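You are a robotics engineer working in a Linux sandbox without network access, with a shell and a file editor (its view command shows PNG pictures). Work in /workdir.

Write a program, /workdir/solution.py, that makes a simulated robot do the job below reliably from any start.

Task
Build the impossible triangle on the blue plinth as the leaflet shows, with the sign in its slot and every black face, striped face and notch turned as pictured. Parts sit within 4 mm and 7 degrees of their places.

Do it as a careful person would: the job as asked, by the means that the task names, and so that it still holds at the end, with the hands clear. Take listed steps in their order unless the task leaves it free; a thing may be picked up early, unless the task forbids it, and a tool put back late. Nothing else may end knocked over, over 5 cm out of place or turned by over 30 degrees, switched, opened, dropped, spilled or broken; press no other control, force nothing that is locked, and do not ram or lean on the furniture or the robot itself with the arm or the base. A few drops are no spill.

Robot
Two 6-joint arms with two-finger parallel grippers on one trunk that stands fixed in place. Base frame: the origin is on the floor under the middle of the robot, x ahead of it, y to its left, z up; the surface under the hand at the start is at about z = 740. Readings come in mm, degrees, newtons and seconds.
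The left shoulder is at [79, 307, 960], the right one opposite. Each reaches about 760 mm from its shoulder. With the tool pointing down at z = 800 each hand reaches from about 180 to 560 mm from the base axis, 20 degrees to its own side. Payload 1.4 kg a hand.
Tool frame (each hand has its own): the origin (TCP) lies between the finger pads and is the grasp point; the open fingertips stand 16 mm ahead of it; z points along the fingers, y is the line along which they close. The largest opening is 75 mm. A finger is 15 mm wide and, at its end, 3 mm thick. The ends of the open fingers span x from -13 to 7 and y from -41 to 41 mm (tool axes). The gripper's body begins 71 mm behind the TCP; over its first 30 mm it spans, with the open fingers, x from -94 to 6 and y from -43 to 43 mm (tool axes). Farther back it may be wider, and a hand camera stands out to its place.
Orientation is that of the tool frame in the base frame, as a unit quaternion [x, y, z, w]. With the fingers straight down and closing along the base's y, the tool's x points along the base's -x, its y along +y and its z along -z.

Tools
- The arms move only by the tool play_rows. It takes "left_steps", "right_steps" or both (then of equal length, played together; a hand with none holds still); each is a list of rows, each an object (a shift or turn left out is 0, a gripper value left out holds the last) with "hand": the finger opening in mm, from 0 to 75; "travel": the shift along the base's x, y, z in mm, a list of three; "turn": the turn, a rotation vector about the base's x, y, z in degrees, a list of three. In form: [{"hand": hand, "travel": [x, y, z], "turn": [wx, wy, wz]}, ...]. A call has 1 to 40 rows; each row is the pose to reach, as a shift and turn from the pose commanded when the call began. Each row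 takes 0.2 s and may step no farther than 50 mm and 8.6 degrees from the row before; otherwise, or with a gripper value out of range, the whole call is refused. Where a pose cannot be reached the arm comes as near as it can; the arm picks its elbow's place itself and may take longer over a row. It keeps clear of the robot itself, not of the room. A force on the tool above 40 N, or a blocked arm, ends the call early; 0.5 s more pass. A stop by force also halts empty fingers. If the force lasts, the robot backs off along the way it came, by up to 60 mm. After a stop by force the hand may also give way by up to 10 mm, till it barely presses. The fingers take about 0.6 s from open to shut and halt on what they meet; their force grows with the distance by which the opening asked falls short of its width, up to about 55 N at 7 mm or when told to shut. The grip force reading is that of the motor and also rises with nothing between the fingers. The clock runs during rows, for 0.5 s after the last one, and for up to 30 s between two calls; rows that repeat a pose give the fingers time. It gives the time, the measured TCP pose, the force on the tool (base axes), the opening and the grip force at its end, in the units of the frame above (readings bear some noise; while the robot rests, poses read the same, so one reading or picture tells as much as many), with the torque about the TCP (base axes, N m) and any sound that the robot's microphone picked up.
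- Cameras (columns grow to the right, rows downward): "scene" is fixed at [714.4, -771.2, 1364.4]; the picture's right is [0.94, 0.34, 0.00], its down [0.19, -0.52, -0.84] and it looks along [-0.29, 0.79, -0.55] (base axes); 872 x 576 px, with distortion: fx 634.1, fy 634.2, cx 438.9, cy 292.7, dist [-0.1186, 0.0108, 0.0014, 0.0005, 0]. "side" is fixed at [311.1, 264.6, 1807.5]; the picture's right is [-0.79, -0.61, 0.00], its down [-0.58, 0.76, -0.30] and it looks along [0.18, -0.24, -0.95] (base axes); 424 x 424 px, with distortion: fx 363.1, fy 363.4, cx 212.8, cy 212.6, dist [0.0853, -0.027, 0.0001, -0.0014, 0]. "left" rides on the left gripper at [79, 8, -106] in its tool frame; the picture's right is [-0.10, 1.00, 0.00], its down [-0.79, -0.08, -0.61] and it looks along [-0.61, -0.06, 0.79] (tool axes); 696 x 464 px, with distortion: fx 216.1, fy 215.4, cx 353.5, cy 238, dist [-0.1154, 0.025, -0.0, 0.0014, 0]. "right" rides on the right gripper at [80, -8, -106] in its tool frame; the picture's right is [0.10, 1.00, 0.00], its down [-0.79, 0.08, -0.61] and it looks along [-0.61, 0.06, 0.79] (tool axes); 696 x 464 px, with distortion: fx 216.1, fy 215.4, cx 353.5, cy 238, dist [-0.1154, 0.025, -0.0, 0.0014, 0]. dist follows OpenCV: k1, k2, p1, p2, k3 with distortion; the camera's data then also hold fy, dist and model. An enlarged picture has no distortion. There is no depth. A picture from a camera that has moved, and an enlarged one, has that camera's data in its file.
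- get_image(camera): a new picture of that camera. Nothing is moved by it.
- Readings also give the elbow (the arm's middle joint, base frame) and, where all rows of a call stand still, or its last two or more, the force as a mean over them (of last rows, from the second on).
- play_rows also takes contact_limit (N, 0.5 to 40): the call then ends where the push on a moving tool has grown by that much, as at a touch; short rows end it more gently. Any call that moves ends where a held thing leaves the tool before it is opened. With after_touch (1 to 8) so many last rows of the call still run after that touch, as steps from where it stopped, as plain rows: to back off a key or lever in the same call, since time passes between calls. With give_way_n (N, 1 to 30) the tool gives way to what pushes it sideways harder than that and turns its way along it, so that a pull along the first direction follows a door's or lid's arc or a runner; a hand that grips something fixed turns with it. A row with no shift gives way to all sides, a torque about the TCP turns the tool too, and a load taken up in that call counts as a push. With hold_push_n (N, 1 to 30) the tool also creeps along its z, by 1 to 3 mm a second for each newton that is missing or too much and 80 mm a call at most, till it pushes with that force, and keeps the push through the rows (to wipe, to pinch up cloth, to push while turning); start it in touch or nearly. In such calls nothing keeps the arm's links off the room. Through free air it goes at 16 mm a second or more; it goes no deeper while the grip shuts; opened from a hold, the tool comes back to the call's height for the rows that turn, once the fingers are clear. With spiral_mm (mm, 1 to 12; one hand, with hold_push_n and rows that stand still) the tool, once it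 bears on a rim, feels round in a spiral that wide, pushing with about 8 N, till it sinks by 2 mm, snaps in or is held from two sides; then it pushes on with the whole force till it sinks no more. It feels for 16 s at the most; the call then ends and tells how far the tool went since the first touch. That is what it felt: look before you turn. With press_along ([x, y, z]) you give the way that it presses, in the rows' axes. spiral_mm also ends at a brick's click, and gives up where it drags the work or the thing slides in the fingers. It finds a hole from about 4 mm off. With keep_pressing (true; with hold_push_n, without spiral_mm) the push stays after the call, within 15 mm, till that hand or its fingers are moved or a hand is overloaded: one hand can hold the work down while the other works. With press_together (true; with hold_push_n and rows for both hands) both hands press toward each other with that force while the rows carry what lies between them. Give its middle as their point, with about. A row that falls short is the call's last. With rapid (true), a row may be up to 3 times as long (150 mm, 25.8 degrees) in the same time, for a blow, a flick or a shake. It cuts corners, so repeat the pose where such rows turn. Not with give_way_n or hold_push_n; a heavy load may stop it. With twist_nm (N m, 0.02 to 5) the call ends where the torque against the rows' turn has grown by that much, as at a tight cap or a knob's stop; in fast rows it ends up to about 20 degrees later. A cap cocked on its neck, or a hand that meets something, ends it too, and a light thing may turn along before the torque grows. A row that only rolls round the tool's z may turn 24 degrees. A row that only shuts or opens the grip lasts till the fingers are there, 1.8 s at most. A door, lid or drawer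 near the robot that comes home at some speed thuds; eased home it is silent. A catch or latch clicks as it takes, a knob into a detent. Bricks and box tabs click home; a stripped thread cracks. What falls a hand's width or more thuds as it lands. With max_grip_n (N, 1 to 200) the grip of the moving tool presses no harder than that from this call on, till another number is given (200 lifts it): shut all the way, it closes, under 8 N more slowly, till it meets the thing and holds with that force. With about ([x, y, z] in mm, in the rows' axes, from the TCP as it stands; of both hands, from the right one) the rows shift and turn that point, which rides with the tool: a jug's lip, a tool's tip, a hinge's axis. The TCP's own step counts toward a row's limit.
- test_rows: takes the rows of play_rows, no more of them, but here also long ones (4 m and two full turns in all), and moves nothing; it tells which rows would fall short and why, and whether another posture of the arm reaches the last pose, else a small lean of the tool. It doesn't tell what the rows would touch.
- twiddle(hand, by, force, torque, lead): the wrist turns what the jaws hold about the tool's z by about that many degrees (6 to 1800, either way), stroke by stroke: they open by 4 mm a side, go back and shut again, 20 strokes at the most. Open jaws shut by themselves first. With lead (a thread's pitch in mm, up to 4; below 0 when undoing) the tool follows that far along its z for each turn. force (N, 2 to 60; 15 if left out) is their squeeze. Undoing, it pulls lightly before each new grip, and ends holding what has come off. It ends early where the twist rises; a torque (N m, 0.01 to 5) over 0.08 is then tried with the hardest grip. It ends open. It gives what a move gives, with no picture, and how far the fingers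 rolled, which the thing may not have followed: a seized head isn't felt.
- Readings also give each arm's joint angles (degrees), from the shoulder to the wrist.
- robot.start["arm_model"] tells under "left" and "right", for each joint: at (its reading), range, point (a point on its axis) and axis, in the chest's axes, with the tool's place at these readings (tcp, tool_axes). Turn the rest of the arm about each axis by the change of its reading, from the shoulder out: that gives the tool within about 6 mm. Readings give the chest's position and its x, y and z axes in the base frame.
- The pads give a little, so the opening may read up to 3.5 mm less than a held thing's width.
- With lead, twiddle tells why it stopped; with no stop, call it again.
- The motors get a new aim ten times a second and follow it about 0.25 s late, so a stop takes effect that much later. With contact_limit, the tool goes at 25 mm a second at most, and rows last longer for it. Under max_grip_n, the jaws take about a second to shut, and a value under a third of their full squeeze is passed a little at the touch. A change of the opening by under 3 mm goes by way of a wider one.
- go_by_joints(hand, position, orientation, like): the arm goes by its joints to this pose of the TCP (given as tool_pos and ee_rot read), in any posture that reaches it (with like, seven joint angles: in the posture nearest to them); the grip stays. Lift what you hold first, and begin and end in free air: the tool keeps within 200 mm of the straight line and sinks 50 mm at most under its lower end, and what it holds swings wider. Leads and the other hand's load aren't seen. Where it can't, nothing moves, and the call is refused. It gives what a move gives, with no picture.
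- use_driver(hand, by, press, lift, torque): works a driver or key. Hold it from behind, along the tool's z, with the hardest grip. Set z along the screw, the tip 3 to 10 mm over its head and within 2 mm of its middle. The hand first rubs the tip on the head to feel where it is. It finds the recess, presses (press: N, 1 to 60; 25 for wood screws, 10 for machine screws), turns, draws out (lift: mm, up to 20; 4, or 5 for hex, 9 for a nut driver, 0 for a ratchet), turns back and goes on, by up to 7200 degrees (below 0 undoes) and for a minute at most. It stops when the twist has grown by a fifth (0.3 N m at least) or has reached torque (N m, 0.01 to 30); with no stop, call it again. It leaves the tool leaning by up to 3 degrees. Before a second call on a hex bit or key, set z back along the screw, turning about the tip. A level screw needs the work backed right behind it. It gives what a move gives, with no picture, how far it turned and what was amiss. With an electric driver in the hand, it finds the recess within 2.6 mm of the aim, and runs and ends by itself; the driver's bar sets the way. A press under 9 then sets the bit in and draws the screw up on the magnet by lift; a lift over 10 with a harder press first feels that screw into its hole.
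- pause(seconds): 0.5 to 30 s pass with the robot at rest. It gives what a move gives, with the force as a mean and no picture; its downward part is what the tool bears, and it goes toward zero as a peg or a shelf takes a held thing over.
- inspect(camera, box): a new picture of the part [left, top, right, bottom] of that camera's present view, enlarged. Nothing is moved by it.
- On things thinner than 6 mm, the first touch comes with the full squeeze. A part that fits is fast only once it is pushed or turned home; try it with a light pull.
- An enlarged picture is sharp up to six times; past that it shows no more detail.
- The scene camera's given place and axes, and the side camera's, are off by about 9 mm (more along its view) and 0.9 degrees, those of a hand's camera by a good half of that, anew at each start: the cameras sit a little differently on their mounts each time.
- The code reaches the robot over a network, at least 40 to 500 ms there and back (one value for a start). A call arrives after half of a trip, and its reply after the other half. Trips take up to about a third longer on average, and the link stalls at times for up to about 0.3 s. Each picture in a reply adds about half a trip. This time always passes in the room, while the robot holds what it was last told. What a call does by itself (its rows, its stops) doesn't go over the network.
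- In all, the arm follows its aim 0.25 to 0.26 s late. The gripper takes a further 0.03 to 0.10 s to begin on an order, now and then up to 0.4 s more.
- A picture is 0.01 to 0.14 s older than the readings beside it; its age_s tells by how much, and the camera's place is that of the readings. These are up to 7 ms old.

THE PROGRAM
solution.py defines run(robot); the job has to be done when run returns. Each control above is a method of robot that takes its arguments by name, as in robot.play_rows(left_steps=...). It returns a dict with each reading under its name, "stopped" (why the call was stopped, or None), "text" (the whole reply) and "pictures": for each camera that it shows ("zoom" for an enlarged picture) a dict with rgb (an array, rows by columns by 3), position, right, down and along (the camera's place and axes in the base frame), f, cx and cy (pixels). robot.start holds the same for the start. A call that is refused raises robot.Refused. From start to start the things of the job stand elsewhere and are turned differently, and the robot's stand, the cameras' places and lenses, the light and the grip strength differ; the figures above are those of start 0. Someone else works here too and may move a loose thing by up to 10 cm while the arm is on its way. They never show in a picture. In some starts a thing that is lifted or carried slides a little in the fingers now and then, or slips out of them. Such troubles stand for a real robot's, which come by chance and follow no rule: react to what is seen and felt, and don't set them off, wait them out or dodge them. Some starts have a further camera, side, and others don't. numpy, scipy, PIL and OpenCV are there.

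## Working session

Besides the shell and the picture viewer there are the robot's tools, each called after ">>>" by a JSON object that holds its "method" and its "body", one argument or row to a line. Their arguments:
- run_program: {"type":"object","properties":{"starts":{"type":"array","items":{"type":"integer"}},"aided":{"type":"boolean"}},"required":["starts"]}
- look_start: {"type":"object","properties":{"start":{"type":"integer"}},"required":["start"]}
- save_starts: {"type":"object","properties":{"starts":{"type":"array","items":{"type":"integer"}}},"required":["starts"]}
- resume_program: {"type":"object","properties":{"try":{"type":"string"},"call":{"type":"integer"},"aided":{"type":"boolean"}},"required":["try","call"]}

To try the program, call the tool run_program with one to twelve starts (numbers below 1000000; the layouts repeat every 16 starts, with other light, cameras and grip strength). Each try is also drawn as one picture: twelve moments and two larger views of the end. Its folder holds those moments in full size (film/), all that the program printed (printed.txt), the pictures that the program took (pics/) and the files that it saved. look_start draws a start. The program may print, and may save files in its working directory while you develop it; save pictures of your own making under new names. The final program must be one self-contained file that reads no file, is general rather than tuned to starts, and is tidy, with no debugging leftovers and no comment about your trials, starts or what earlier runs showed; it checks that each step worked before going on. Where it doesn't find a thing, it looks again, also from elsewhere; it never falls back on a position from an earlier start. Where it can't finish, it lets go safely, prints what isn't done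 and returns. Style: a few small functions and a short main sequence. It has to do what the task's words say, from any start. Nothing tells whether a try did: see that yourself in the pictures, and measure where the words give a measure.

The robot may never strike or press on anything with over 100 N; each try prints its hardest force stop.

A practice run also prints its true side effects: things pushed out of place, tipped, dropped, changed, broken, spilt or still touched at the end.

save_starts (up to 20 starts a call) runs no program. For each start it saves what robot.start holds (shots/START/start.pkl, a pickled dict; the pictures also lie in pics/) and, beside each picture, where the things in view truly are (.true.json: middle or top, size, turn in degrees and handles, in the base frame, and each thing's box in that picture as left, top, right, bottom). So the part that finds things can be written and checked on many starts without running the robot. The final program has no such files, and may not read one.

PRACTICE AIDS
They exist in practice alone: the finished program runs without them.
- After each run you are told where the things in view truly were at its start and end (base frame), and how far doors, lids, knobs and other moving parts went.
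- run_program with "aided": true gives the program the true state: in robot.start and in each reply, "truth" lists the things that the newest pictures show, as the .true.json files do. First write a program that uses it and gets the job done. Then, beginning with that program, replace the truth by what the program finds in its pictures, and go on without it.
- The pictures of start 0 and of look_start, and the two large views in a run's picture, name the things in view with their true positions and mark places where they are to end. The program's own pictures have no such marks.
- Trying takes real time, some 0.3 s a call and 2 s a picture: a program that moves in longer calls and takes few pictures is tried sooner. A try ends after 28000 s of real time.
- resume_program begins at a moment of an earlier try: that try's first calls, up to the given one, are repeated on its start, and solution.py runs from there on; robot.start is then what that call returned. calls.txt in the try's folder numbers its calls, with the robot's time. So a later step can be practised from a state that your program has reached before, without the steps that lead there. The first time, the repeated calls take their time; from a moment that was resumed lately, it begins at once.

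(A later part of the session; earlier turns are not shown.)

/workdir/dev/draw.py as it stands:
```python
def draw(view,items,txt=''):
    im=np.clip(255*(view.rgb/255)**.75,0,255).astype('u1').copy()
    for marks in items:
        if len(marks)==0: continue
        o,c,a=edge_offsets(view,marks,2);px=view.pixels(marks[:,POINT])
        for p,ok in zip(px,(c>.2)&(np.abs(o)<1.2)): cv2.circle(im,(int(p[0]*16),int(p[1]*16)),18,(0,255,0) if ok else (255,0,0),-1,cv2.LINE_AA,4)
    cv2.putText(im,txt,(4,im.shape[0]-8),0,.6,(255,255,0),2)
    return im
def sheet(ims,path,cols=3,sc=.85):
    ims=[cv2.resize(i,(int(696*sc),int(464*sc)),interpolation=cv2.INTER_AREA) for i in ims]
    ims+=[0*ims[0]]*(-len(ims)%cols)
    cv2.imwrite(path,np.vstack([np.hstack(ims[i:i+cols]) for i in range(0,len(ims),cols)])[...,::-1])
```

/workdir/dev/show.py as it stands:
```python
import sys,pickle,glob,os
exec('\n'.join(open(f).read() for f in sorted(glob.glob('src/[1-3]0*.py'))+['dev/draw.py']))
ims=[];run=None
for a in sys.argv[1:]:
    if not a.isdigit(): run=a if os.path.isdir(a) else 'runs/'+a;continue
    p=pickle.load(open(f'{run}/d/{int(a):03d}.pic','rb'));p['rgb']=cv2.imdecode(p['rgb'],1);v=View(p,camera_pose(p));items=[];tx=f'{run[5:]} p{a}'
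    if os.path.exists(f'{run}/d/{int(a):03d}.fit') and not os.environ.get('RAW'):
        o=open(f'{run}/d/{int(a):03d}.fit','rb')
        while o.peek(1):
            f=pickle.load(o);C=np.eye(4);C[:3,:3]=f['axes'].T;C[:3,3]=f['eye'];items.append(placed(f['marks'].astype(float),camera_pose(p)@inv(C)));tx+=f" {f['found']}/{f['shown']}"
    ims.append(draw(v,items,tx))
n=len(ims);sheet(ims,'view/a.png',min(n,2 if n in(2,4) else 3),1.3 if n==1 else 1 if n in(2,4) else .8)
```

>>> {"method": "run_program", "body": {
  "starts": [1005,1012,1014,1008,2005,2007,2009,3003,3004,4014,4015,5010]
}}

```text
start 1005: the program ran to its end; ended at 759 s after 441 calls; force stops 0; side effects: none; picture: runs/021_start1005/film.png
truly, at the start (base frame, mm): plinth middle [559.0, 19.0, 752.0], turned -139.0 degrees; plain cube middle [419.0, 246.0, 779.0], turned -60.0 degrees; socket cube middle [512.0, -197.0, 779.0], turned 26.0 degrees; plain cube middle [383.0, 306.0, 779.0], turned 30.0 degrees; plain cube middle [449.0, -229.0, 779.0], turned -64.0 degrees; plain cube middle [479.0, 281.0, 779.0], turned 30.0 degrees; plain cube middle [480.0, -291.0, 779.0], turned -64.0 degrees; plain cube middle [537.0, 315.0, 779.0], turned -60.0 degrees; socket cube middle [444.0, 341.0, 779.0], turned -60.0 degrees; notched cube middle [543.0, -260.0, 779.0], turned -64.0 degrees; title sign middle [587.0, -199.0, 768.0], turned -64.0 degrees; cube holder middle [460.0, 310.0, 752.0], turned -60.0 degrees; sign holder middle [526.0, -230.0, 752.0], turned -64.0 degrees
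truly, at the end (base frame, mm): plinth middle [553.0, 20.0, 752.0], turned -139.0 degrees; plain cube middle [588.0, 81.0, 779.0], turned -139.0 degrees; socket cube middle [460.0, 26.0, 823.0], turned 41.0 degrees; plain cube middle [559.0, 114.0, 779.0], turned 40.0 degrees; plain cube middle [493.0, 55.0, 779.0], turned 41.0 degrees; plain cube middle [617.0, 48.0, 779.0], turned 40.0 degrees; plain cube middle [526.0, 85.0, 779.0], turned 40.0 degrees; plain cube middle [646.0, 15.0, 779.0], turned -140.0 degrees; socket cube middle [460.0, 26.0, 779.0], turned -139.0 degrees; notched cube middle [460.0, 26.0, 867.0], turned -139.0 degrees; title sign middle [561.0, -61.0, 768.0], turned 41.0 degrees; cube holder middle [459.0, 310.0, 752.0], turned -60.0 degrees; sign holder middle [502.0, -220.0, 752.0], turned -70.0 degrees
The triangle is built.
ran to end, robot time 758.5 real 1258 cpu 51

start 1012: the program ran to its end; ended at 694 s after 428 calls; force stops 0; side effects: none; picture: runs/021_start1012/film.png
truly, at the start (base frame, mm): plinth middle [535.0, 12.0, 752.0], turned -119.0 degrees; plain cube middle [395.0, 196.0, 779.0], turned -75.0 degrees; socket cube middle [509.0, -286.0, 779.0], turned -11.0 degrees; plain cube middle [377.0, 264.0, 779.0], turned 15.0 degrees; plain cube middle [440.0, -273.0, 779.0], turned -101.0 degrees; plain cube middle [462.0, 215.0, 779.0], turned 15.0 degrees; plain cube middle [427.0, -342.0, 779.0], turned -101.0 degrees; plain cube middle [527.0, 232.0, 779.0], turned -75.0 degrees; socket cube middle [444.0, 282.0, 779.0], turned -75.0 degrees; notched cube middle [496.0, -355.0, 779.0], turned -101.0 degrees; title sign middle [569.0, -333.0, 768.0], turned -101.0 degrees; cube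 holder middle [451.0, 248.0, 752.0], turned -75.0 degrees; sign holder middle [501.0, -320.0, 752.0], turned -101.0 degrees
truly, at the end (base frame, mm): plinth middle [517.0, 17.0, 752.0], turned -121.0 degrees; plain cube middle [494.0, 108.0, 779.0], turned -121.0 degrees; socket cube middle [427.0, -6.0, 823.0], turned 59.0 degrees; plain cube middle [532.0, 86.0, 779.0], turned 60.0 degrees; plain cube middle [471.0, 70.0, 779.0], turned -122.0 degrees; plain cube middle [607.0, 41.0, 779.0], turned 59.0 degrees; plain cube middle [449.0, 32.0, 779.0], turned -121.0 degrees; plain cube middle [569.0, 63.0, 779.0], turned -122.0 degrees; socket cube middle [427.0, -6.0, 779.0], turned -121.0 degrees; notched cube middle [427.0, -6.0, 867.0], turned -121.0 degrees; title sign middle [550.0, -57.0, 768.0], turned -120.0 degrees; sign holder middle [494.0, -320.0, 752.0], turned -102.0 degrees; cube holder middle [451.0, 248.0, 752.0], turned -75.0 degrees
The triangle is built.
ran to end, robot time 693.7 real 1154 cpu 42

start 1014: the program ran to its end; ended at 756 s after 436 calls; force stops 0; side effects: none; picture: runs/021_start1014/film.png
truly, at the start (base frame, mm): plinth middle [522.0, -6.0, 752.0], turned -150.0 degrees; plain cube middle [402.0, 350.0, 779.0], turned -111.0 degrees; socket cube middle [503.0, -271.0, 779.0], turned 3.0 degrees; plain cube middle [427.0, 415.0, 779.0], turned -21.0 degrees; plain cube middle [434.0, -274.0, 779.0], turned -87.0 degrees; plain cube middle [467.0, 325.0, 779.0], turned -21.0 degrees; plain cube middle [437.0, -344.0, 779.0], turned -87.0 degrees; plain cube middle [530.0, 301.0, 779.0], turned -111.0 degrees; socket cube middle [492.0, 390.0, 779.0], turned -111.0 degrees; notched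 cube middle [507.0, -341.0, 779.0], turned -87.0 degrees; title sign middle [572.0, -303.0, 768.0], turned -87.0 degrees; cube holder middle [478.0, 358.0, 752.0], turned -111.0 degrees; sign holder middle [503.0, -306.0, 752.0], turned -87.0 degrees
truly, at the end (base frame, mm): plinth middle [504.0, -11.0, 752.0], turned -146.0 degrees; plain cube middle [522.0, 81.0, 779.0], turned -146.0 degrees; socket cube middle [413.0, 8.0, 779.0], turned 34.0 degrees; plain cube middle [547.0, 44.0, 779.0], turned -147.0 degrees; plain cube middle [449.0, 32.0, 779.0], turned -147.0 degrees; plain cube middle [486.0, 56.0, 779.0], turned 34.0 degrees; plain cube middle [595.0, -29.0, 779.0], turned 34.0 degrees; plain cube middle [571.0, 7.0, 779.0], turned -147.0 degrees; socket cube middle [412.0, 7.0, 823.0], turned -146.0 degrees; notched cube middle [413.0, 7.0, 867.0], turned -146.0 degrees; title sign middle [500.0, -93.0, 768.0], turned 33.0 degrees; cube holder middle [477.0, 358.0, 752.0], turned -111.0 degrees; sign holder middle [498.0, -304.0, 752.0], turned -89.0 degrees
The triangle is built.
ran to end, robot time 756.2 real 1207 cpu 46

start 1008: the program ran to its end; ended at 738 s after 468 calls; force stops 0; side effects: none; picture: runs/021_start1008/film.png
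truly, at the start (base frame, mm): plinth middle [509.0, 24.0, 752.0], turned -131.0 degrees; plain cube middle [341.0, 303.0, 779.0], turned -113.0 degrees; socket cube middle [535.0, -272.0, 779.0], turned 18.0 degrees; plain cube middle [368.0, 367.0, 779.0], turned -23.0 degrees; plain cube middle [468.0, -294.0, 779.0], turned -72.0 degrees; plain cube middle [405.0, 275.0, 779.0], turned -23.0 degrees; plain cube middle [490.0, -360.0, 779.0], turned -72.0 degrees; plain cube middle [466.0, 249.0, 779.0], turned -113.0 degrees; socket cube middle [433.0, 339.0, 779.0], turned -113.0 degrees; notched cube middle [556.0, -339.0, 779.0], turned -72.0 degrees; title sign middle [610.0, -286.0, 768.0], turned -72.0 degrees; cube holder middle [417.0, 308.0, 752.0], turned -113.0 degrees; sign holder middle [544.0, -306.0, 752.0], turned -72.0 degrees
truly, at the end (base frame, mm): plinth middle [495.0, 25.0, 752.0], turned -131.0 degrees; plain cube middle [488.0, 119.0, 779.0], turned -131.0 degrees; socket cube middle [402.0, 19.0, 823.0], turned 49.0 degrees; plain cube middle [522.0, 90.0, 779.0], turned -131.0 degrees; plain cube middle [431.0, 52.0, 779.0], turned 49.0 degrees; plain cube middle [555.0, 61.0, 779.0], turned -131.0 degrees; plain cube middle [459.0, 85.0, 779.0], turned 49.0 degrees; plain cube middle [588.0, 32.0, 779.0], turned -132.0 degrees; socket cube middle [402.0, 19.0, 779.0], turned -131.0 degrees; notched cube middle [402.0, 19.0, 867.0], turned -131.0 degrees; title sign middle [514.0, -54.0, 768.0], turned 49.0 degrees; cube holder middle [416.0, 308.0, 752.0], turned -113.0 degrees; sign holder middle [533.0, -308.0, 752.0], turned -78.0 degrees
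The triangle is built.
ran to end, robot time 738.0 real 1232 cpu 46

start 2005: the program ran to its end; ended at 667 s after 421 calls; force stops 0; side effects: none; picture: runs/021_start2005/film.png
truly, at the start (base frame, mm): plinth middle [542.0, 1.0, 752.0], turned -128.0 degrees; plain cube middle [479.0, 301.0, 779.0], turned -98.0 degrees; socket cube middle [387.0, -259.0, 779.0], turned 20.0 degrees; plain cube middle [489.0, 370.0, 779.0], turned -8.0 degrees; plain cube middle [321.0, -283.0, 779.0], turned -70.0 degrees; plain cube middle [548.0, 291.0, 779.0], turned -8.0 degrees; plain cube middle [344.0, -349.0, 779.0], turned -70.0 degrees; plain cube middle [614.0, 281.0, 779.0], turned -98.0 degrees; socket cube middle [558.0, 360.0, 779.0], turned -98.0 degrees; notched cube middle [410.0, -325.0, 779.0], turned -70.0 degrees; title sign middle [462.0, -270.0, 768.0], turned -70.0 degrees; sign holder middle [397.0, -293.0, 752.0], turned -70.0 degrees; cube holder middle [551.0, 326.0, 752.0], turned -98.0 degrees
truly, at the end (base frame, mm): plinth middle [533.0, 4.0, 752.0], turned -127.0 degrees; plain cube middle [556.0, 70.0, 779.0], turned -128.0 degrees; socket cube middle [441.0, -8.0, 779.0], turned 53.0 degrees; plain cube middle [625.0, 17.0, 779.0], turned -127.0 degrees; plain cube middle [494.0, 62.0, 779.0], turned 52.0 degrees; plain cube middle [521.0, 97.0, 779.0], turned 53.0 degrees; plain cube middle [467.0, 27.0, 779.0], turned 53.0 degrees; plain cube middle [590.0, 44.0, 779.0], turned -128.0 degrees; socket cube middle [440.0, -8.0, 823.0], turned -127.0 degrees; notched cube middle [440.0, -8.0, 867.0], turned -127.0 degrees; title sign middle [557.0, -74.0, 768.0], turned 53.0 degrees; sign holder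 middle [391.0, -298.0, 752.0], turned -72.0 degrees; cube holder middle [549.0, 326.0, 752.0], turned -98.0 degrees
The triangle is built.
ran to end, robot time 666.7 real 1169 cpu 46

start 2007: the program ran to its end; ended at 744 s after 491 calls; force stops 0; side effects: none; picture: runs/021_start2007/film.png
truly, at the start (base frame, mm): plinth middle [548.0, 52.0, 752.0], turned -153.0 degrees; plain cube middle [418.0, 292.0, 779.0], turned -118.0 degrees; socket cube middle [389.0, -189.0, 779.0], turned 12.0 degrees; plain cube middle [451.0, 354.0, 779.0], turned -28.0 degrees; plain cube middle [321.0, -204.0, 779.0], turned -78.0 degrees; plain cube middle [480.0, 259.0, 779.0], turned -28.0 degrees; plain cube middle [336.0, -273.0, 779.0], turned -78.0 degrees; plain cube middle [539.0, 228.0, 779.0], turned -118.0 degrees; socket cube middle [512.0, 321.0, 779.0], turned -118.0 degrees; notched cube middle [404.0, -258.0, 779.0], turned -78.0 degrees; title sign middle [462.0, -209.0, 768.0], turned -78.0 degrees; sign holder middle [394.0, -224.0, 752.0], turned -78.0 degrees; cube holder middle [494.0, 291.0, 752.0], turned -118.0 degrees
truly, at the end (base frame, mm): plinth middle [540.0, 48.0, 752.0], turned -153.0 degrees; plain cube middle [569.0, 136.0, 779.0], turned -154.0 degrees; socket cube middle [452.0, 76.0, 823.0], turned 27.0 degrees; plain cube middle [589.0, 97.0, 779.0], turned -153.0 degrees; plain cube middle [530.0, 116.0, 779.0], turned 27.0 degrees; plain cube middle [628.0, 18.0, 779.0], turned -153.0 degrees; plain cube middle [491.0, 97.0, 779.0], turned 27.0 degrees; plain cube middle [608.0, 58.0, 779.0], turned -153.0 degrees; socket cube middle [451.0, 77.0, 779.0], turned -153.0 degrees; notched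 cube middle [452.0, 77.0, 867.0], turned -153.0 degrees; title sign middle [526.0, -33.0, 768.0], turned -153.0 degrees; sign holder middle [392.0, -219.0, 752.0], turned -79.0 degrees; cube holder middle [494.0, 291.0, 752.0], turned -118.0 degrees
The triangle is built.
ran to end, robot time 743.7 real 1248 cpu 46

start 2009: the program ran to its end; ended at 649 s after 424 calls; force stops 0; side effects: none; picture: runs/021_start2009/film.png
truly, at the start (base frame, mm): plinth middle [533.0, 17.0, 752.0], turned -131.0 degrees; plain cube middle [499.0, 304.0, 779.0], turned -53.0 degrees; socket cube middle [477.0, -248.0, 779.0], turned 32.0 degrees; plain cube middle [457.0, 360.0, 779.0], turned 37.0 degrees; plain cube middle [417.0, -284.0, 779.0], turned -58.0 degrees; plain cube middle [555.0, 346.0, 779.0], turned 37.0 degrees; plain cube middle [454.0, -344.0, 779.0], turned -58.0 degrees; plain cube middle [608.0, 386.0, 779.0], turned -53.0 degrees; socket cube middle [513.0, 402.0, 779.0], turned -53.0 degrees; notched cube middle [513.0, -307.0, 779.0], turned -58.0 degrees; title sign middle [552.0, -242.0, 768.0], turned -58.0 degrees; cube holder middle [532.0, 373.0, 752.0], turned -53.0 degrees; sign holder middle [493.0, -278.0, 752.0], turned -58.0 degrees
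truly, at the end (base frame, mm): plinth middle [521.0, 22.0, 752.0], turned -128.0 degrees; plain cube middle [544.0, 87.0, 779.0], turned -128.0 degrees; socket cube middle [428.0, 12.0, 779.0], turned 51.0 degrees; plain cube middle [510.0, 115.0, 779.0], turned 52.0 degrees; plain cube middle [455.0, 45.0, 779.0], turned 51.0 degrees; plain cube middle [579.0, 60.0, 779.0], turned 50.0 degrees; plain cube middle [483.0, 80.0, 779.0], turned 51.0 degrees; plain cube middle [613.0, 33.0, 779.0], turned -129.0 degrees; socket cube middle [428.0, 11.0, 823.0], turned -129.0 degrees; notched cube middle [429.0, 12.0, 867.0], turned -129.0 degrees; title sign middle [543.0, -57.0, 768.0], turned 52.0 degrees; sign holder middle [489.0, -282.0, 752.0], turned -59.0 degrees; cube holder middle [531.0, 373.0, 752.0], turned -53.0 degrees
The triangle is built.
ran to end, robot time 648.5 real 1141 cpu 45

start 3003: the program ran to its end; ended at 649 s after 430 calls; force stops 0; side effects: none; picture: runs/021_start3003/film.png
truly, at the start (base frame, mm): plinth middle [549.0, 48.0, 752.0], turned -129.0 degrees; plain cube middle [348.0, 348.0, 779.0], turned -119.0 degrees; socket cube middle [371.0, -229.0, 779.0], turned 37.0 degrees; plain cube middle [382.0, 409.0, 779.0], turned -29.0 degrees; plain cube middle [315.0, -271.0, 779.0], turned -53.0 degrees; plain cube middle [410.0, 314.0, 779.0], turned -29.0 degrees; plain cube middle [357.0, -327.0, 779.0], turned -53.0 degrees; plain cube middle [468.0, 282.0, 779.0], turned -119.0 degrees; socket cube middle [444.0, 375.0, 779.0], turned -119.0 degrees; notched cube middle [413.0, -285.0, 779.0], turned -53.0 degrees; title sign middle [445.0, -216.0, 768.0], turned -53.0 degrees; sign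 holder middle [390.0, -258.0, 752.0], turned -53.0 degrees; cube holder middle [425.0, 346.0, 752.0], turned -119.0 degrees
truly, at the end (base frame, mm): plinth middle [541.0, 58.0, 752.0], turned -127.0 degrees; plain cube middle [527.0, 150.0, 779.0], turned -127.0 degrees; socket cube middle [448.0, 45.0, 779.0], turned 53.0 degrees; plain cube middle [563.0, 124.0, 779.0], turned -127.0 degrees; plain cube middle [475.0, 80.0, 779.0], turned 54.0 degrees; plain cube middle [598.0, 97.0, 779.0], turned -128.0 degrees; plain cube middle [501.0, 115.0, 779.0], turned 53.0 degrees; plain cube middle [633.0, 71.0, 779.0], turned -127.0 degrees; socket cube middle [448.0, 45.0, 823.0], turned -127.0 degrees; notched cube middle [447.0, 45.0, 867.0], turned -127.0 degrees; title sign middle [564.0, -21.0, 768.0], turned 53.0 degrees; cube holder middle [424.0, 346.0, 752.0], turned -119.0 degrees; sign holder middle [388.0, -259.0, 752.0], turned -52.0 degrees
The triangle is built.
ran to end, robot time 648.9 real 1133 cpu 43

start 3004: the program ran to its end; ended at 668 s after 398 calls; force stops 0; side effects: none; picture: runs/021_start3004/film.png
truly, at the start (base frame, mm): plinth middle [520.0, 9.0, 752.0], turned -125.0 degrees; plain cube middle [528.0, 287.0, 779.0], turned -60.0 degrees; socket cube middle [431.0, -292.0, 779.0], turned 20.0 degrees; plain cube middle [493.0, 347.0, 779.0], turned 30.0 degrees; plain cube middle [365.0, -316.0, 779.0], turned -70.0 degrees; plain cube middle [589.0, 322.0, 779.0], turned 30.0 degrees; plain cube middle [388.0, -382.0, 779.0], turned -70.0 degrees; plain cube middle [647.0, 356.0, 779.0], turned -60.0 degrees; socket cube middle [554.0, 382.0, 779.0], turned -60.0 degrees; notched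 cube middle [454.0, -358.0, 779.0], turned -70.0 degrees; title sign middle [505.0, -303.0, 768.0], turned -70.0 degrees; sign holder middle [440.0, -326.0, 752.0], turned -70.0 degrees; cube holder middle [569.0, 351.0, 752.0], turned -60.0 degrees
truly, at the end (base frame, mm): plinth middle [507.0, 20.0, 752.0], turned -123.0 degrees; plain cube middle [524.0, 87.0, 779.0], turned -123.0 degrees; socket cube middle [416.0, 0.0, 779.0], turned 57.0 degrees; plain cube middle [488.0, 111.0, 779.0], turned 57.0 degrees; plain cube middle [440.0, 37.0, 779.0], turned 57.0 degrees; plain cube middle [562.0, 63.0, 779.0], turned 56.0 degrees; plain cube middle [464.0, 74.0, 779.0], turned 57.0 degrees; plain cube middle [598.0, 39.0, 779.0], turned -123.0 degrees; socket cube middle [416.0, 0.0, 823.0], turned -122.0 degrees; notched cube middle [416.0, 0.0, 867.0], turned -122.0 degrees; title sign middle [537.0, -57.0, 768.0], turned 57.0 degrees; sign holder middle [439.0, -326.0, 752.0], turned -70.0 degrees; cube holder middle [568.0, 351.0, 752.0], turned -60.0 degrees
The triangle is built.
ran to end, robot time 667.8 real 1092 cpu 40

start 4014: the program ran to its end; ended at 728 s after 446 calls; force stops 0; side effects: none; picture: runs/021_start4014/film.png
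truly, at the start (base frame, mm): plinth middle [565.0, 1.0, 752.0], turned -147.0 degrees; plain cube middle [485.0, 237.0, 779.0], turned -88.0 degrees; socket cube middle [441.0, -283.0, 779.0], turned -18.0 degrees; plain cube middle [483.0, 307.0, 779.0], turned 2.0 degrees; plain cube middle [375.0, -262.0, 779.0], turned -108.0 degrees; plain cube middle [555.0, 239.0, 779.0], turned 2.0 degrees; plain cube middle [353.0, -328.0, 779.0], turned -108.0 degrees; plain cube middle [622.0, 241.0, 779.0], turned -88.0 degrees; socket cube middle [553.0, 309.0, 779.0], turned -88.0 degrees; notched cube middle [420.0, -349.0, 779.0], turned -108.0 degrees; title sign middle [494.0, -336.0, 768.0], turned -108.0 degrees; sign holder middle [429.0, -316.0, 752.0], turned -108.0 degrees; cube holder middle [552.0, 274.0, 752.0], turned -88.0 degrees
truly, at the end (base frame, mm): plinth middle [555.0, 4.0, 752.0], turned -143.0 degrees; plain cube middle [595.0, 61.0, 779.0], turned -143.0 degrees; socket cube middle [463.0, 17.0, 779.0], turned 37.0 degrees; plain cube middle [568.0, 96.0, 779.0], turned 37.0 degrees; plain cube middle [648.0, -9.0, 779.0], turned -143.0 degrees; plain cube middle [533.0, 69.0, 779.0], turned 37.0 degrees; plain cube middle [498.0, 43.0, 779.0], turned -144.0 degrees; plain cube middle [621.0, 26.0, 779.0], turned -143.0 degrees; socket cube middle [463.0, 17.0, 823.0], turned -143.0 degrees; notched cube middle [463.0, 17.0, 867.0], turned -143.0 degrees; title sign middle [556.0, -78.0, 768.0], turned -143.0 degrees; sign holder middle [428.0, -315.0, 752.0], turned -108.0 degrees; cube holder middle [551.0, 274.0, 752.0], turned -88.0 degrees
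The triangle is built.
ran to end, robot time 727.4 real 1248 cpu 47

start 4015: the program ran to its end; ended at 852 s after 454 calls; force stops 0; side effects: none; picture: runs/021_start4015/film.png
truly, at the start (base frame, mm): plinth middle [509.0, 21.0, 752.0], turned -135.0 degrees; plain cube middle [456.0, 351.0, 779.0], turned -121.0 degrees; socket cube middle [479.0, -201.0, 779.0], turned 21.0 degrees; plain cube middle [492.0, 411.0, 779.0], turned -31.0 degrees; plain cube middle [413.0, -226.0, 779.0], turned -69.0 degrees; plain cube middle [516.0, 315.0, 779.0], turned -31.0 degrees; plain cube middle [438.0, -291.0, 779.0], turned -69.0 degrees; plain cube middle [573.0, 280.0, 779.0], turned -121.0 degrees; socket cube middle [552.0, 375.0, 779.0], turned -121.0 degrees; notched cube middle [503.0, -267.0, 779.0], turned -69.0 degrees; title sign middle [554.0, -210.0, 768.0], turned -69.0 degrees; sign holder middle [489.0, -235.0, 752.0], turned -69.0 degrees; cube holder middle [532.0, 346.0, 752.0], turned -121.0 degrees
truly, at the end (base frame, mm): plinth middle [504.0, 23.0, 752.0], turned -132.0 degrees; plain cube middle [499.0, 117.0, 779.0], turned -132.0 degrees; socket cube middle [411.0, 19.0, 779.0], turned 48.0 degrees; plain cube middle [597.0, 28.0, 779.0], turned -133.0 degrees; plain cube middle [440.0, 51.0, 779.0], turned 49.0 degrees; plain cube middle [532.0, 87.0, 779.0], turned -132.0 degrees; plain cube middle [470.0, 84.0, 779.0], turned 48.0 degrees; plain cube middle [565.0, 58.0, 779.0], turned -133.0 degrees; socket cube middle [411.0, 19.0, 823.0], turned -132.0 degrees; notched cube middle [411.0, 19.0, 867.0], turned -132.0 degrees; title sign middle [521.0, -57.0, 768.0], turned 48.0 degrees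; sign holder middle [480.0, -241.0, 752.0], turned -70.0 degrees; cube holder middle [531.0, 346.0, 752.0], turned -121.0 degrees
The triangle is built.
ran to end, robot time 852.1 real 1310 cpu 45

start 5010: the program ran to its end; ended at 1317 s after 742 calls; force stops 0; side effects: none; picture: runs/021_start5010/film.png
truly, at the start (base frame, mm): plinth middle [551.0, -6.0, 752.0], turned -135.0 degrees; plain cube middle [385.0, 185.0, 779.0], turned -55.0 degrees; socket cube middle [546.0, -268.0, 779.0], turned -26.0 degrees; plain cube middle [345.0, 242.0, 779.0], turned 35.0 degrees; plain cube middle [483.0, -237.0, 779.0], turned -116.0 degrees; plain cube middle [442.0, 225.0, 779.0], turned 35.0 degrees; plain cube middle [453.0, -300.0, 779.0], turned -116.0 degrees; plain cube middle [497.0, 264.0, 779.0], turned -55.0 degrees; socket cube middle [402.0, 282.0, 779.0], turned -55.0 degrees; notched cube middle [516.0, -330.0, 779.0], turned -116.0 degrees; title sign middle [591.0, -328.0, 768.0], turned -116.0 degrees; sign holder middle [529.0, -298.0, 752.0], turned -116.0 degrees; cube holder middle [420.0, 253.0, 752.0], turned -55.0 degrees
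truly, at the end (base frame, mm): plinth middle [421.0, -70.0, 752.0], turned -112.0 degrees; plain cube middle [385.0, 185.0, 779.0], turned -55.0 degrees; socket cube middle [532.0, -268.0, 779.0], turned -23.0 degrees; plain cube middle [345.0, 242.0, 779.0], turned 35.0 degrees; plain cube middle [468.0, -241.0, 779.0], turned -116.0 degrees; plain cube middle [442.0, 225.0, 779.0], turned 35.0 degrees; plain cube middle [439.0, -309.0, 779.0], turned -113.0 degrees; plain cube middle [497.0, 264.0, 779.0], turned -55.0 degrees; socket cube middle [402.0, 282.0, 779.0], turned -55.0 degrees; notched cube middle [504.0, -333.0, 779.0], turned -113.0 degrees; title sign middle [260.0, -493.0, 765.0], turned -21.0 degrees; cube holder middle [420.0, 253.0, 752.0], turned -55.0 degrees; sign holder middle [516.0, -300.0, 752.0], turned -113.0 degrees
Trouble: the sign does not go in
Trouble: the right hand does not get to its place
Trouble: something is in the way of the right hand
Trouble: the sign does not go in
Trouble: something is in the way of the right hand
Trouble: the sign does not go in
Trouble: the right hand does not get to its place
Trouble: the right hand does not get to its place
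Trouble: the plinth is not where it was
Trouble: the sign does not go in
Not done: sign, socket cube, plain cube, plain cube, plain cube, plain cube, plain cube, plain cube, socket cube, notched cube
ran to end, robot time 1316.5 real 2187 cpu 87
```

```bash
cd /workdir; grep -vE "ident|any |LOCATED" runs/021_start5010/log.txt | sed -n '/GRASP sign/,$p' | sed -E 's/ +/ /g; s/\[ /[/g' | cut -c1-130 | head -60
```

```text
 40 c17 p12 GRASP sign right merit -16.0 head 180 lean 45 w 6.0
 56 c20 p13 fit 1558 288 314 0.92 [-1.4 -1.5 -0.8 -0.2 0.4 0.4]
 61 c22 p14 fit 1558 276 327 0.84 [-0.3 -1.2 0.0 0.1 0.1 -0.1]
 61 c22 p14 steer 5 [-0.3 -4.1 0.2 -0.1 0.2 -0.3] lag [-0.6 0.4 -2.7]
 61 c23 p15 fit 288 30 30 1.00 [-0.0 -0.0 0.0 0.4 -0.4 -0.1]
 61 c23 p15 fit 288 29 43 0.67 [0.9 5.2 4.6 17.2 -17.9 -12.5]
 61 c23 p15 meas [0.0 -0.0 0.0 0.2 0.5 -0.1]
 65 c25 p16 fit 1558 200 228 0.88 [-0.3 0.3 -0.2 0.1 0.0 0.1]
 65 c25 p16 steer 2.5 [-0.9 0.4 -0.0 0.2 -0.1 0.0] lag [-0.5 0.7 -2.8]
 68 c27 p17 fit 1414 189 217 0.87 [0.8 0.1 0.2 -0.1 -0.1 -0.0]
 68 c27 p17 held 5.0 [-0.8 -0.1 -0.2 0.0 -0.0 0.0]
 77 c30 p18 fit 288 21 21 1.00 [1.9 0.6 0.6 0.7 -0.3 -0.8]
 77 c30 p18 meas [-1.6 -1.0 0.8 0.4 -0.7 0.7]
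 77 c31 p19 fit 754 285 285 1.00 [3.8 7.4 7.4 1.7 -0.6 -0.7]
 82 c33 p20 fit 754 281 281 1.00 [0.2 -0.6 1.2 0.2 -0.1 -0.1]
 86 c35 p21 fit 754 274 274 1.00 [-0.2 0.2 0.4 0.0 -0.0 0.0]
 86 c35 p21 steer 6 [0.2 1.3 5.1 0.1 -0.6 0.1] lag [1.9 0.7 4.0]
 86 c36 p22 fit 288 22 22 1.00 [0.1 -0.3 -0.1 -0.6 0.4 -0.8]
 86 c36 p22 meas [0.2 -0.2 0.1 0.5 0.9 0.5]
 90 c38 p23 fit 754 248 256 0.97 [0.0 0.7 -0.2 -0.0 0.0 -0.0]
 94 c40 p24 fit 754 238 245 0.97 [0.2 -0.6 -0.1 0.0 -0.0 -0.0]
 94 c40 p24 steer 2.5 [-0.1 -0.4 0.7 -0.1 0.1 0.2] lag [0.4 0.7 0.0]
 97 c41 p24 WAY [-1 -1] outward 1
 97 c42 p25 fit 754 231 241 0.96 [0.1 -0.5 -0.3 0.0 0.1 -0.1]
 97 c43 p26 fit 288 22 25 0.88 [0.1 0.1 -0.1 -0.2 0.0 -0.1]
 97 c43 p26 meas [-0.0 0.0 0.1 0.1 0.2 0.0]
 97 c43 p26 slide c [-17.0 -1.0 -3.4] tilt [5.6 9.8 0.3] dq [0.2 0.8 0.2 1.2 0.2] elb 98
 101 c45 p27 fit 754 226 233 0.97 [-1.3 3.5 0.1 0.1 0.0 0.4]
 101 c46 p28 fit 288 20 22 0.91 [0.1 0.1 0.0 0.1 -0.1 0.0]
 101 c46 p28 meas [-0.1 0.0 0.0 0.0 -0.1 -0.0]
 101 c46 p28 slide c [-3.5 -1.0 -4.3] tilt [5.3 9.2 -0.2] dq [0.7 0.8 0.2 -0.0 -0.9] elb 93
 108 c48 p29 fit 754 235 237 0.99 [0.2 -1.8 -1.7 -0.2 0.1 -0.1]
 108 c49 p30 fit 288 13 18 0.72 [-0.1 0.1 0.1 0.2 0.7 -0.3]
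 108 c49 p30 meas [-0.1 0.2 -0.1 -0.2 0.3 0.7]
 108 c49 p30 press c [3.3 -0.5 -3.8] tilt [-0.2 -0.5 -0.5] dq [0.0 1.7 0.9 0.6 -0.0] elb 94
 116 c52 p31 fit 754 223 234 0.95 [-13.0 -8.5 3.5 0.3 -0.2 -1.5]
 120 c54 p32 fit 754 248 262 0.95 [0.3 0.1 -0.3 -0.1 0.1 -0.0]
 120 c54 p32 steer 6 [-0.7 -0.9 -0.6 0.0 -0.2 -0.1] lag [0.8 0.6 2.6]
 120 c55 p33 fit 288 13 16 0.81 [0.1 -0.1 0.0 -0.0 0.0 0.2]
 120 c55 p33 meas [-0.0 -0.1 0.0 -0.2 0.0 -0.1]
 124 c57 p34 fit 754 245 252 0.97 [-0.8 1.2 -0.3 0.1 0.0 0.1]
 128 c59 p35 fit 754 245 252 0.97 [0.8 -1.3 0.3 0.0 0.0 -0.2]
 128 c59 p35 steer 2.5 [-1.4 -1.7 0.2 0.0 0.2 -0.5] lag [-0.3 0.1 -0.9]
 131 c60 p35 WAY [1 -1] outward -1
 131 c61 p36 fit 754 235 240 0.98 [-0.4 0.1 -1.0 -0.1 0.1 0.0]
 131 c62 p37 fit 288 13 18 0.72 [-0.0 0.0 -0.0 0.0 0.0 -0.0]
 131 c62 p37 meas [0.0 0.0 -0.0 -0.0 0.0 0.1]
 131 c62 p37 slide c [-13.9 -0.8 -1.9] tilt [4.8 9.5 -0.1] dq [-0.1 0.7 0.6 1.6 -0.0] elb 108
 135 c64 p38 fit 754 259 260 1.00 [-1.4 1.9 -0.6 0.1 0.2 0.2]
 135 c65 p39 fit 288 13 18 0.72 [-0.0 0.0 -0.0 -0.0 -0.0 -0.0]
 135 c65 p39 meas [0.0 0.0 -0.0 0.0 -0.0 -0.0]
 135 c65 p39 slide c [-3.4 3.0 -2.3] tilt [5.6 9.3 0.2] dq [0.0 0.8 1.6 5.1 -0.3] elb 111
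 144 c68 p40 fit 754 287 287 1.00 [2.3 -3.5 -3.0 -0.7 -0.4 -0.1]
 144 c68 p40 steer 6 [3.2 -3.2 -0.2 -0.9 -0.4 -0.1] lag [1.2 -0.5 0.0]
 144 c69 p41 fit 288 16 16 1.00 [0.6 0.3 1.3 -1.4 1.0 0.3]
 144 c69 p41 meas [-1.4 0.0 -0.6 0.2 1.7 -0.2]
 149 c71 p42 fit 754 272 283 0.96 [0.5 -0.3 0.1 -0.0 0.0 -0.0]
 149 c71 p42 steer 2.5 [-0.6 -1.4 -1.9 -0.4 0.1 -0.1] lag [0.9 -1.2 -1.7]
 153 c72 p42 WAY [-1 1] outward 1
 153 c73 p43 fit 754 242 265 0.91 [-0.6 0.4 -0.5 -0.1 0.0 -0.0]
```

View /workdir/runs/021_start5010/film.png

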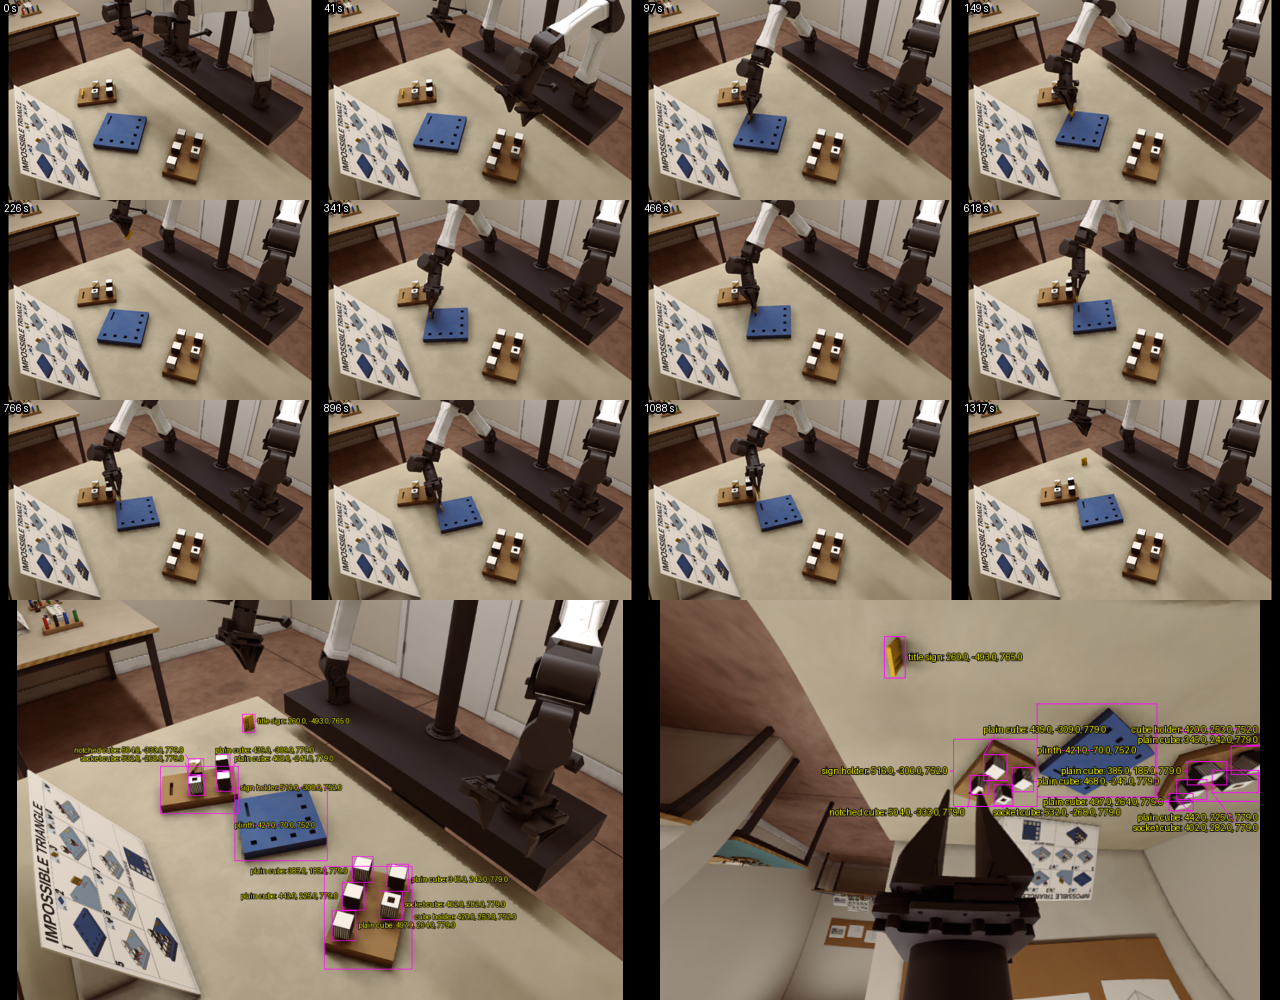

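```bash
cd /workdir; python3 dev/show.py 021_start5010 15 18 26 28 30 39; grep -E "slide|press|WAY|meas|PRINT" runs/021_start5010/log.txt | awk '$1>150 && $1<420' | sed -E 's/ +/ /g; s/\[ /[/g; s/dq.*//' | grep -vE "meas \[-?0\.[0-5] -?0\.[0-5] -?0\.[0-5] -?0\.. -?0\.. -?0\..\]" | cut -c1-100 | head -50
```

```text
 153 c72 p42 WAY [-1 1] outward 1
 153 c74 p44 slide c [-15.3 0.8 -2.6] tilt [4.8 10.2 -0.0] 
 156 c77 p46 slide c [-10.2 1.4 -4.3] tilt [5.9 10.5 -1.4] 
 160 c80 p48 slide c [-6.0 1.4 -5.0] tilt [6.0 10.3 -1.3] 
 164 c83 p50 slide c [-4.4 1.5 -5.1] tilt [5.5 10.1 -1.2] 
 171 c86 p52 meas [0.0 0.3 -0.0 -0.3 0.1 1.1]
 171 c86 p52 press c [6.0 0.4 -6.7] tilt [-0.9 1.9 -0.8] 
 182 c92 p55 meas [-4.7 -1.3 -4.1 1.6 -1.0 1.6]
 201 c101 p59 WAY [1 1] outward -1
 201 c103 p61 slide c [-18.6 -0.8 6.2] tilt [5.3 9.8 1.5] 
 205 c106 p63 slide c [-13.3 0.8 5.1] tilt [7.2 8.8 1.1] 
 208 c109 p65 slide c [-8.2 1.8 2.9] tilt [6.4 9.1 0.8] 
 212 c112 p67 slide c [-7.0 1.6 2.9] tilt [6.2 9.4 0.4] 
 217 c113 p67 PRINT Trouble: the sign does not go in worked build add_part plug_in
 265 c137 p82 WAY [-1 -1] outward 1
 265 c139 p84 slide c [-11.3 -2.7 8.7] tilt [3.8 9.6 -0.1] 
 269 c142 p86 slide c [-1.0 0.1 3.2] tilt [4.5 9.3 -0.0] 
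 272 c145 p88 slide c [-0.4 -0.0 2.2] tilt [4.7 9.1 -0.3] 
 276 c148 p90 slide c [0.0 -0.1 1.8] tilt [4.7 9.2 -0.5] 
 303 c160 p95 WAY [-1 1] outward 1
 303 c162 p97 slide c [-10.9 -0.0 8.3] tilt [3.6 10.0 0.4] 
 307 c165 p99 slide c [-9.0 2.0 0.3] tilt [5.1 10.7 -2.6] 
 310 c168 p101 slide c [-7.6 2.1 -0.5] tilt [4.0 9.7 -3.2] 
 314 c171 p103 slide c [-7.5 2.1 -1.1] tilt [4.3 9.0 -3.2] 
 341 c185 p110 PRINT Trouble: the right hand does not get to its place worked build add_part plug_in
 385 c205 p123 WAY [-1 -1] outward 1
 385 c207 p125 slide c [-10.6 -3.4 8.7] tilt [3.7 9.9 0.1] 
 389 c210 p127 slide c [-2.8 0.2 2.0] tilt [5.1 8.9 -0.1] 
 393 c213 p129 slide c [-2.2 0.1 1.1] tilt [5.2 8.9 -0.3] 
 396 c216 p131 slide c [-1.6 0.0 0.7] tilt [5.1 8.8 -0.4] 
```

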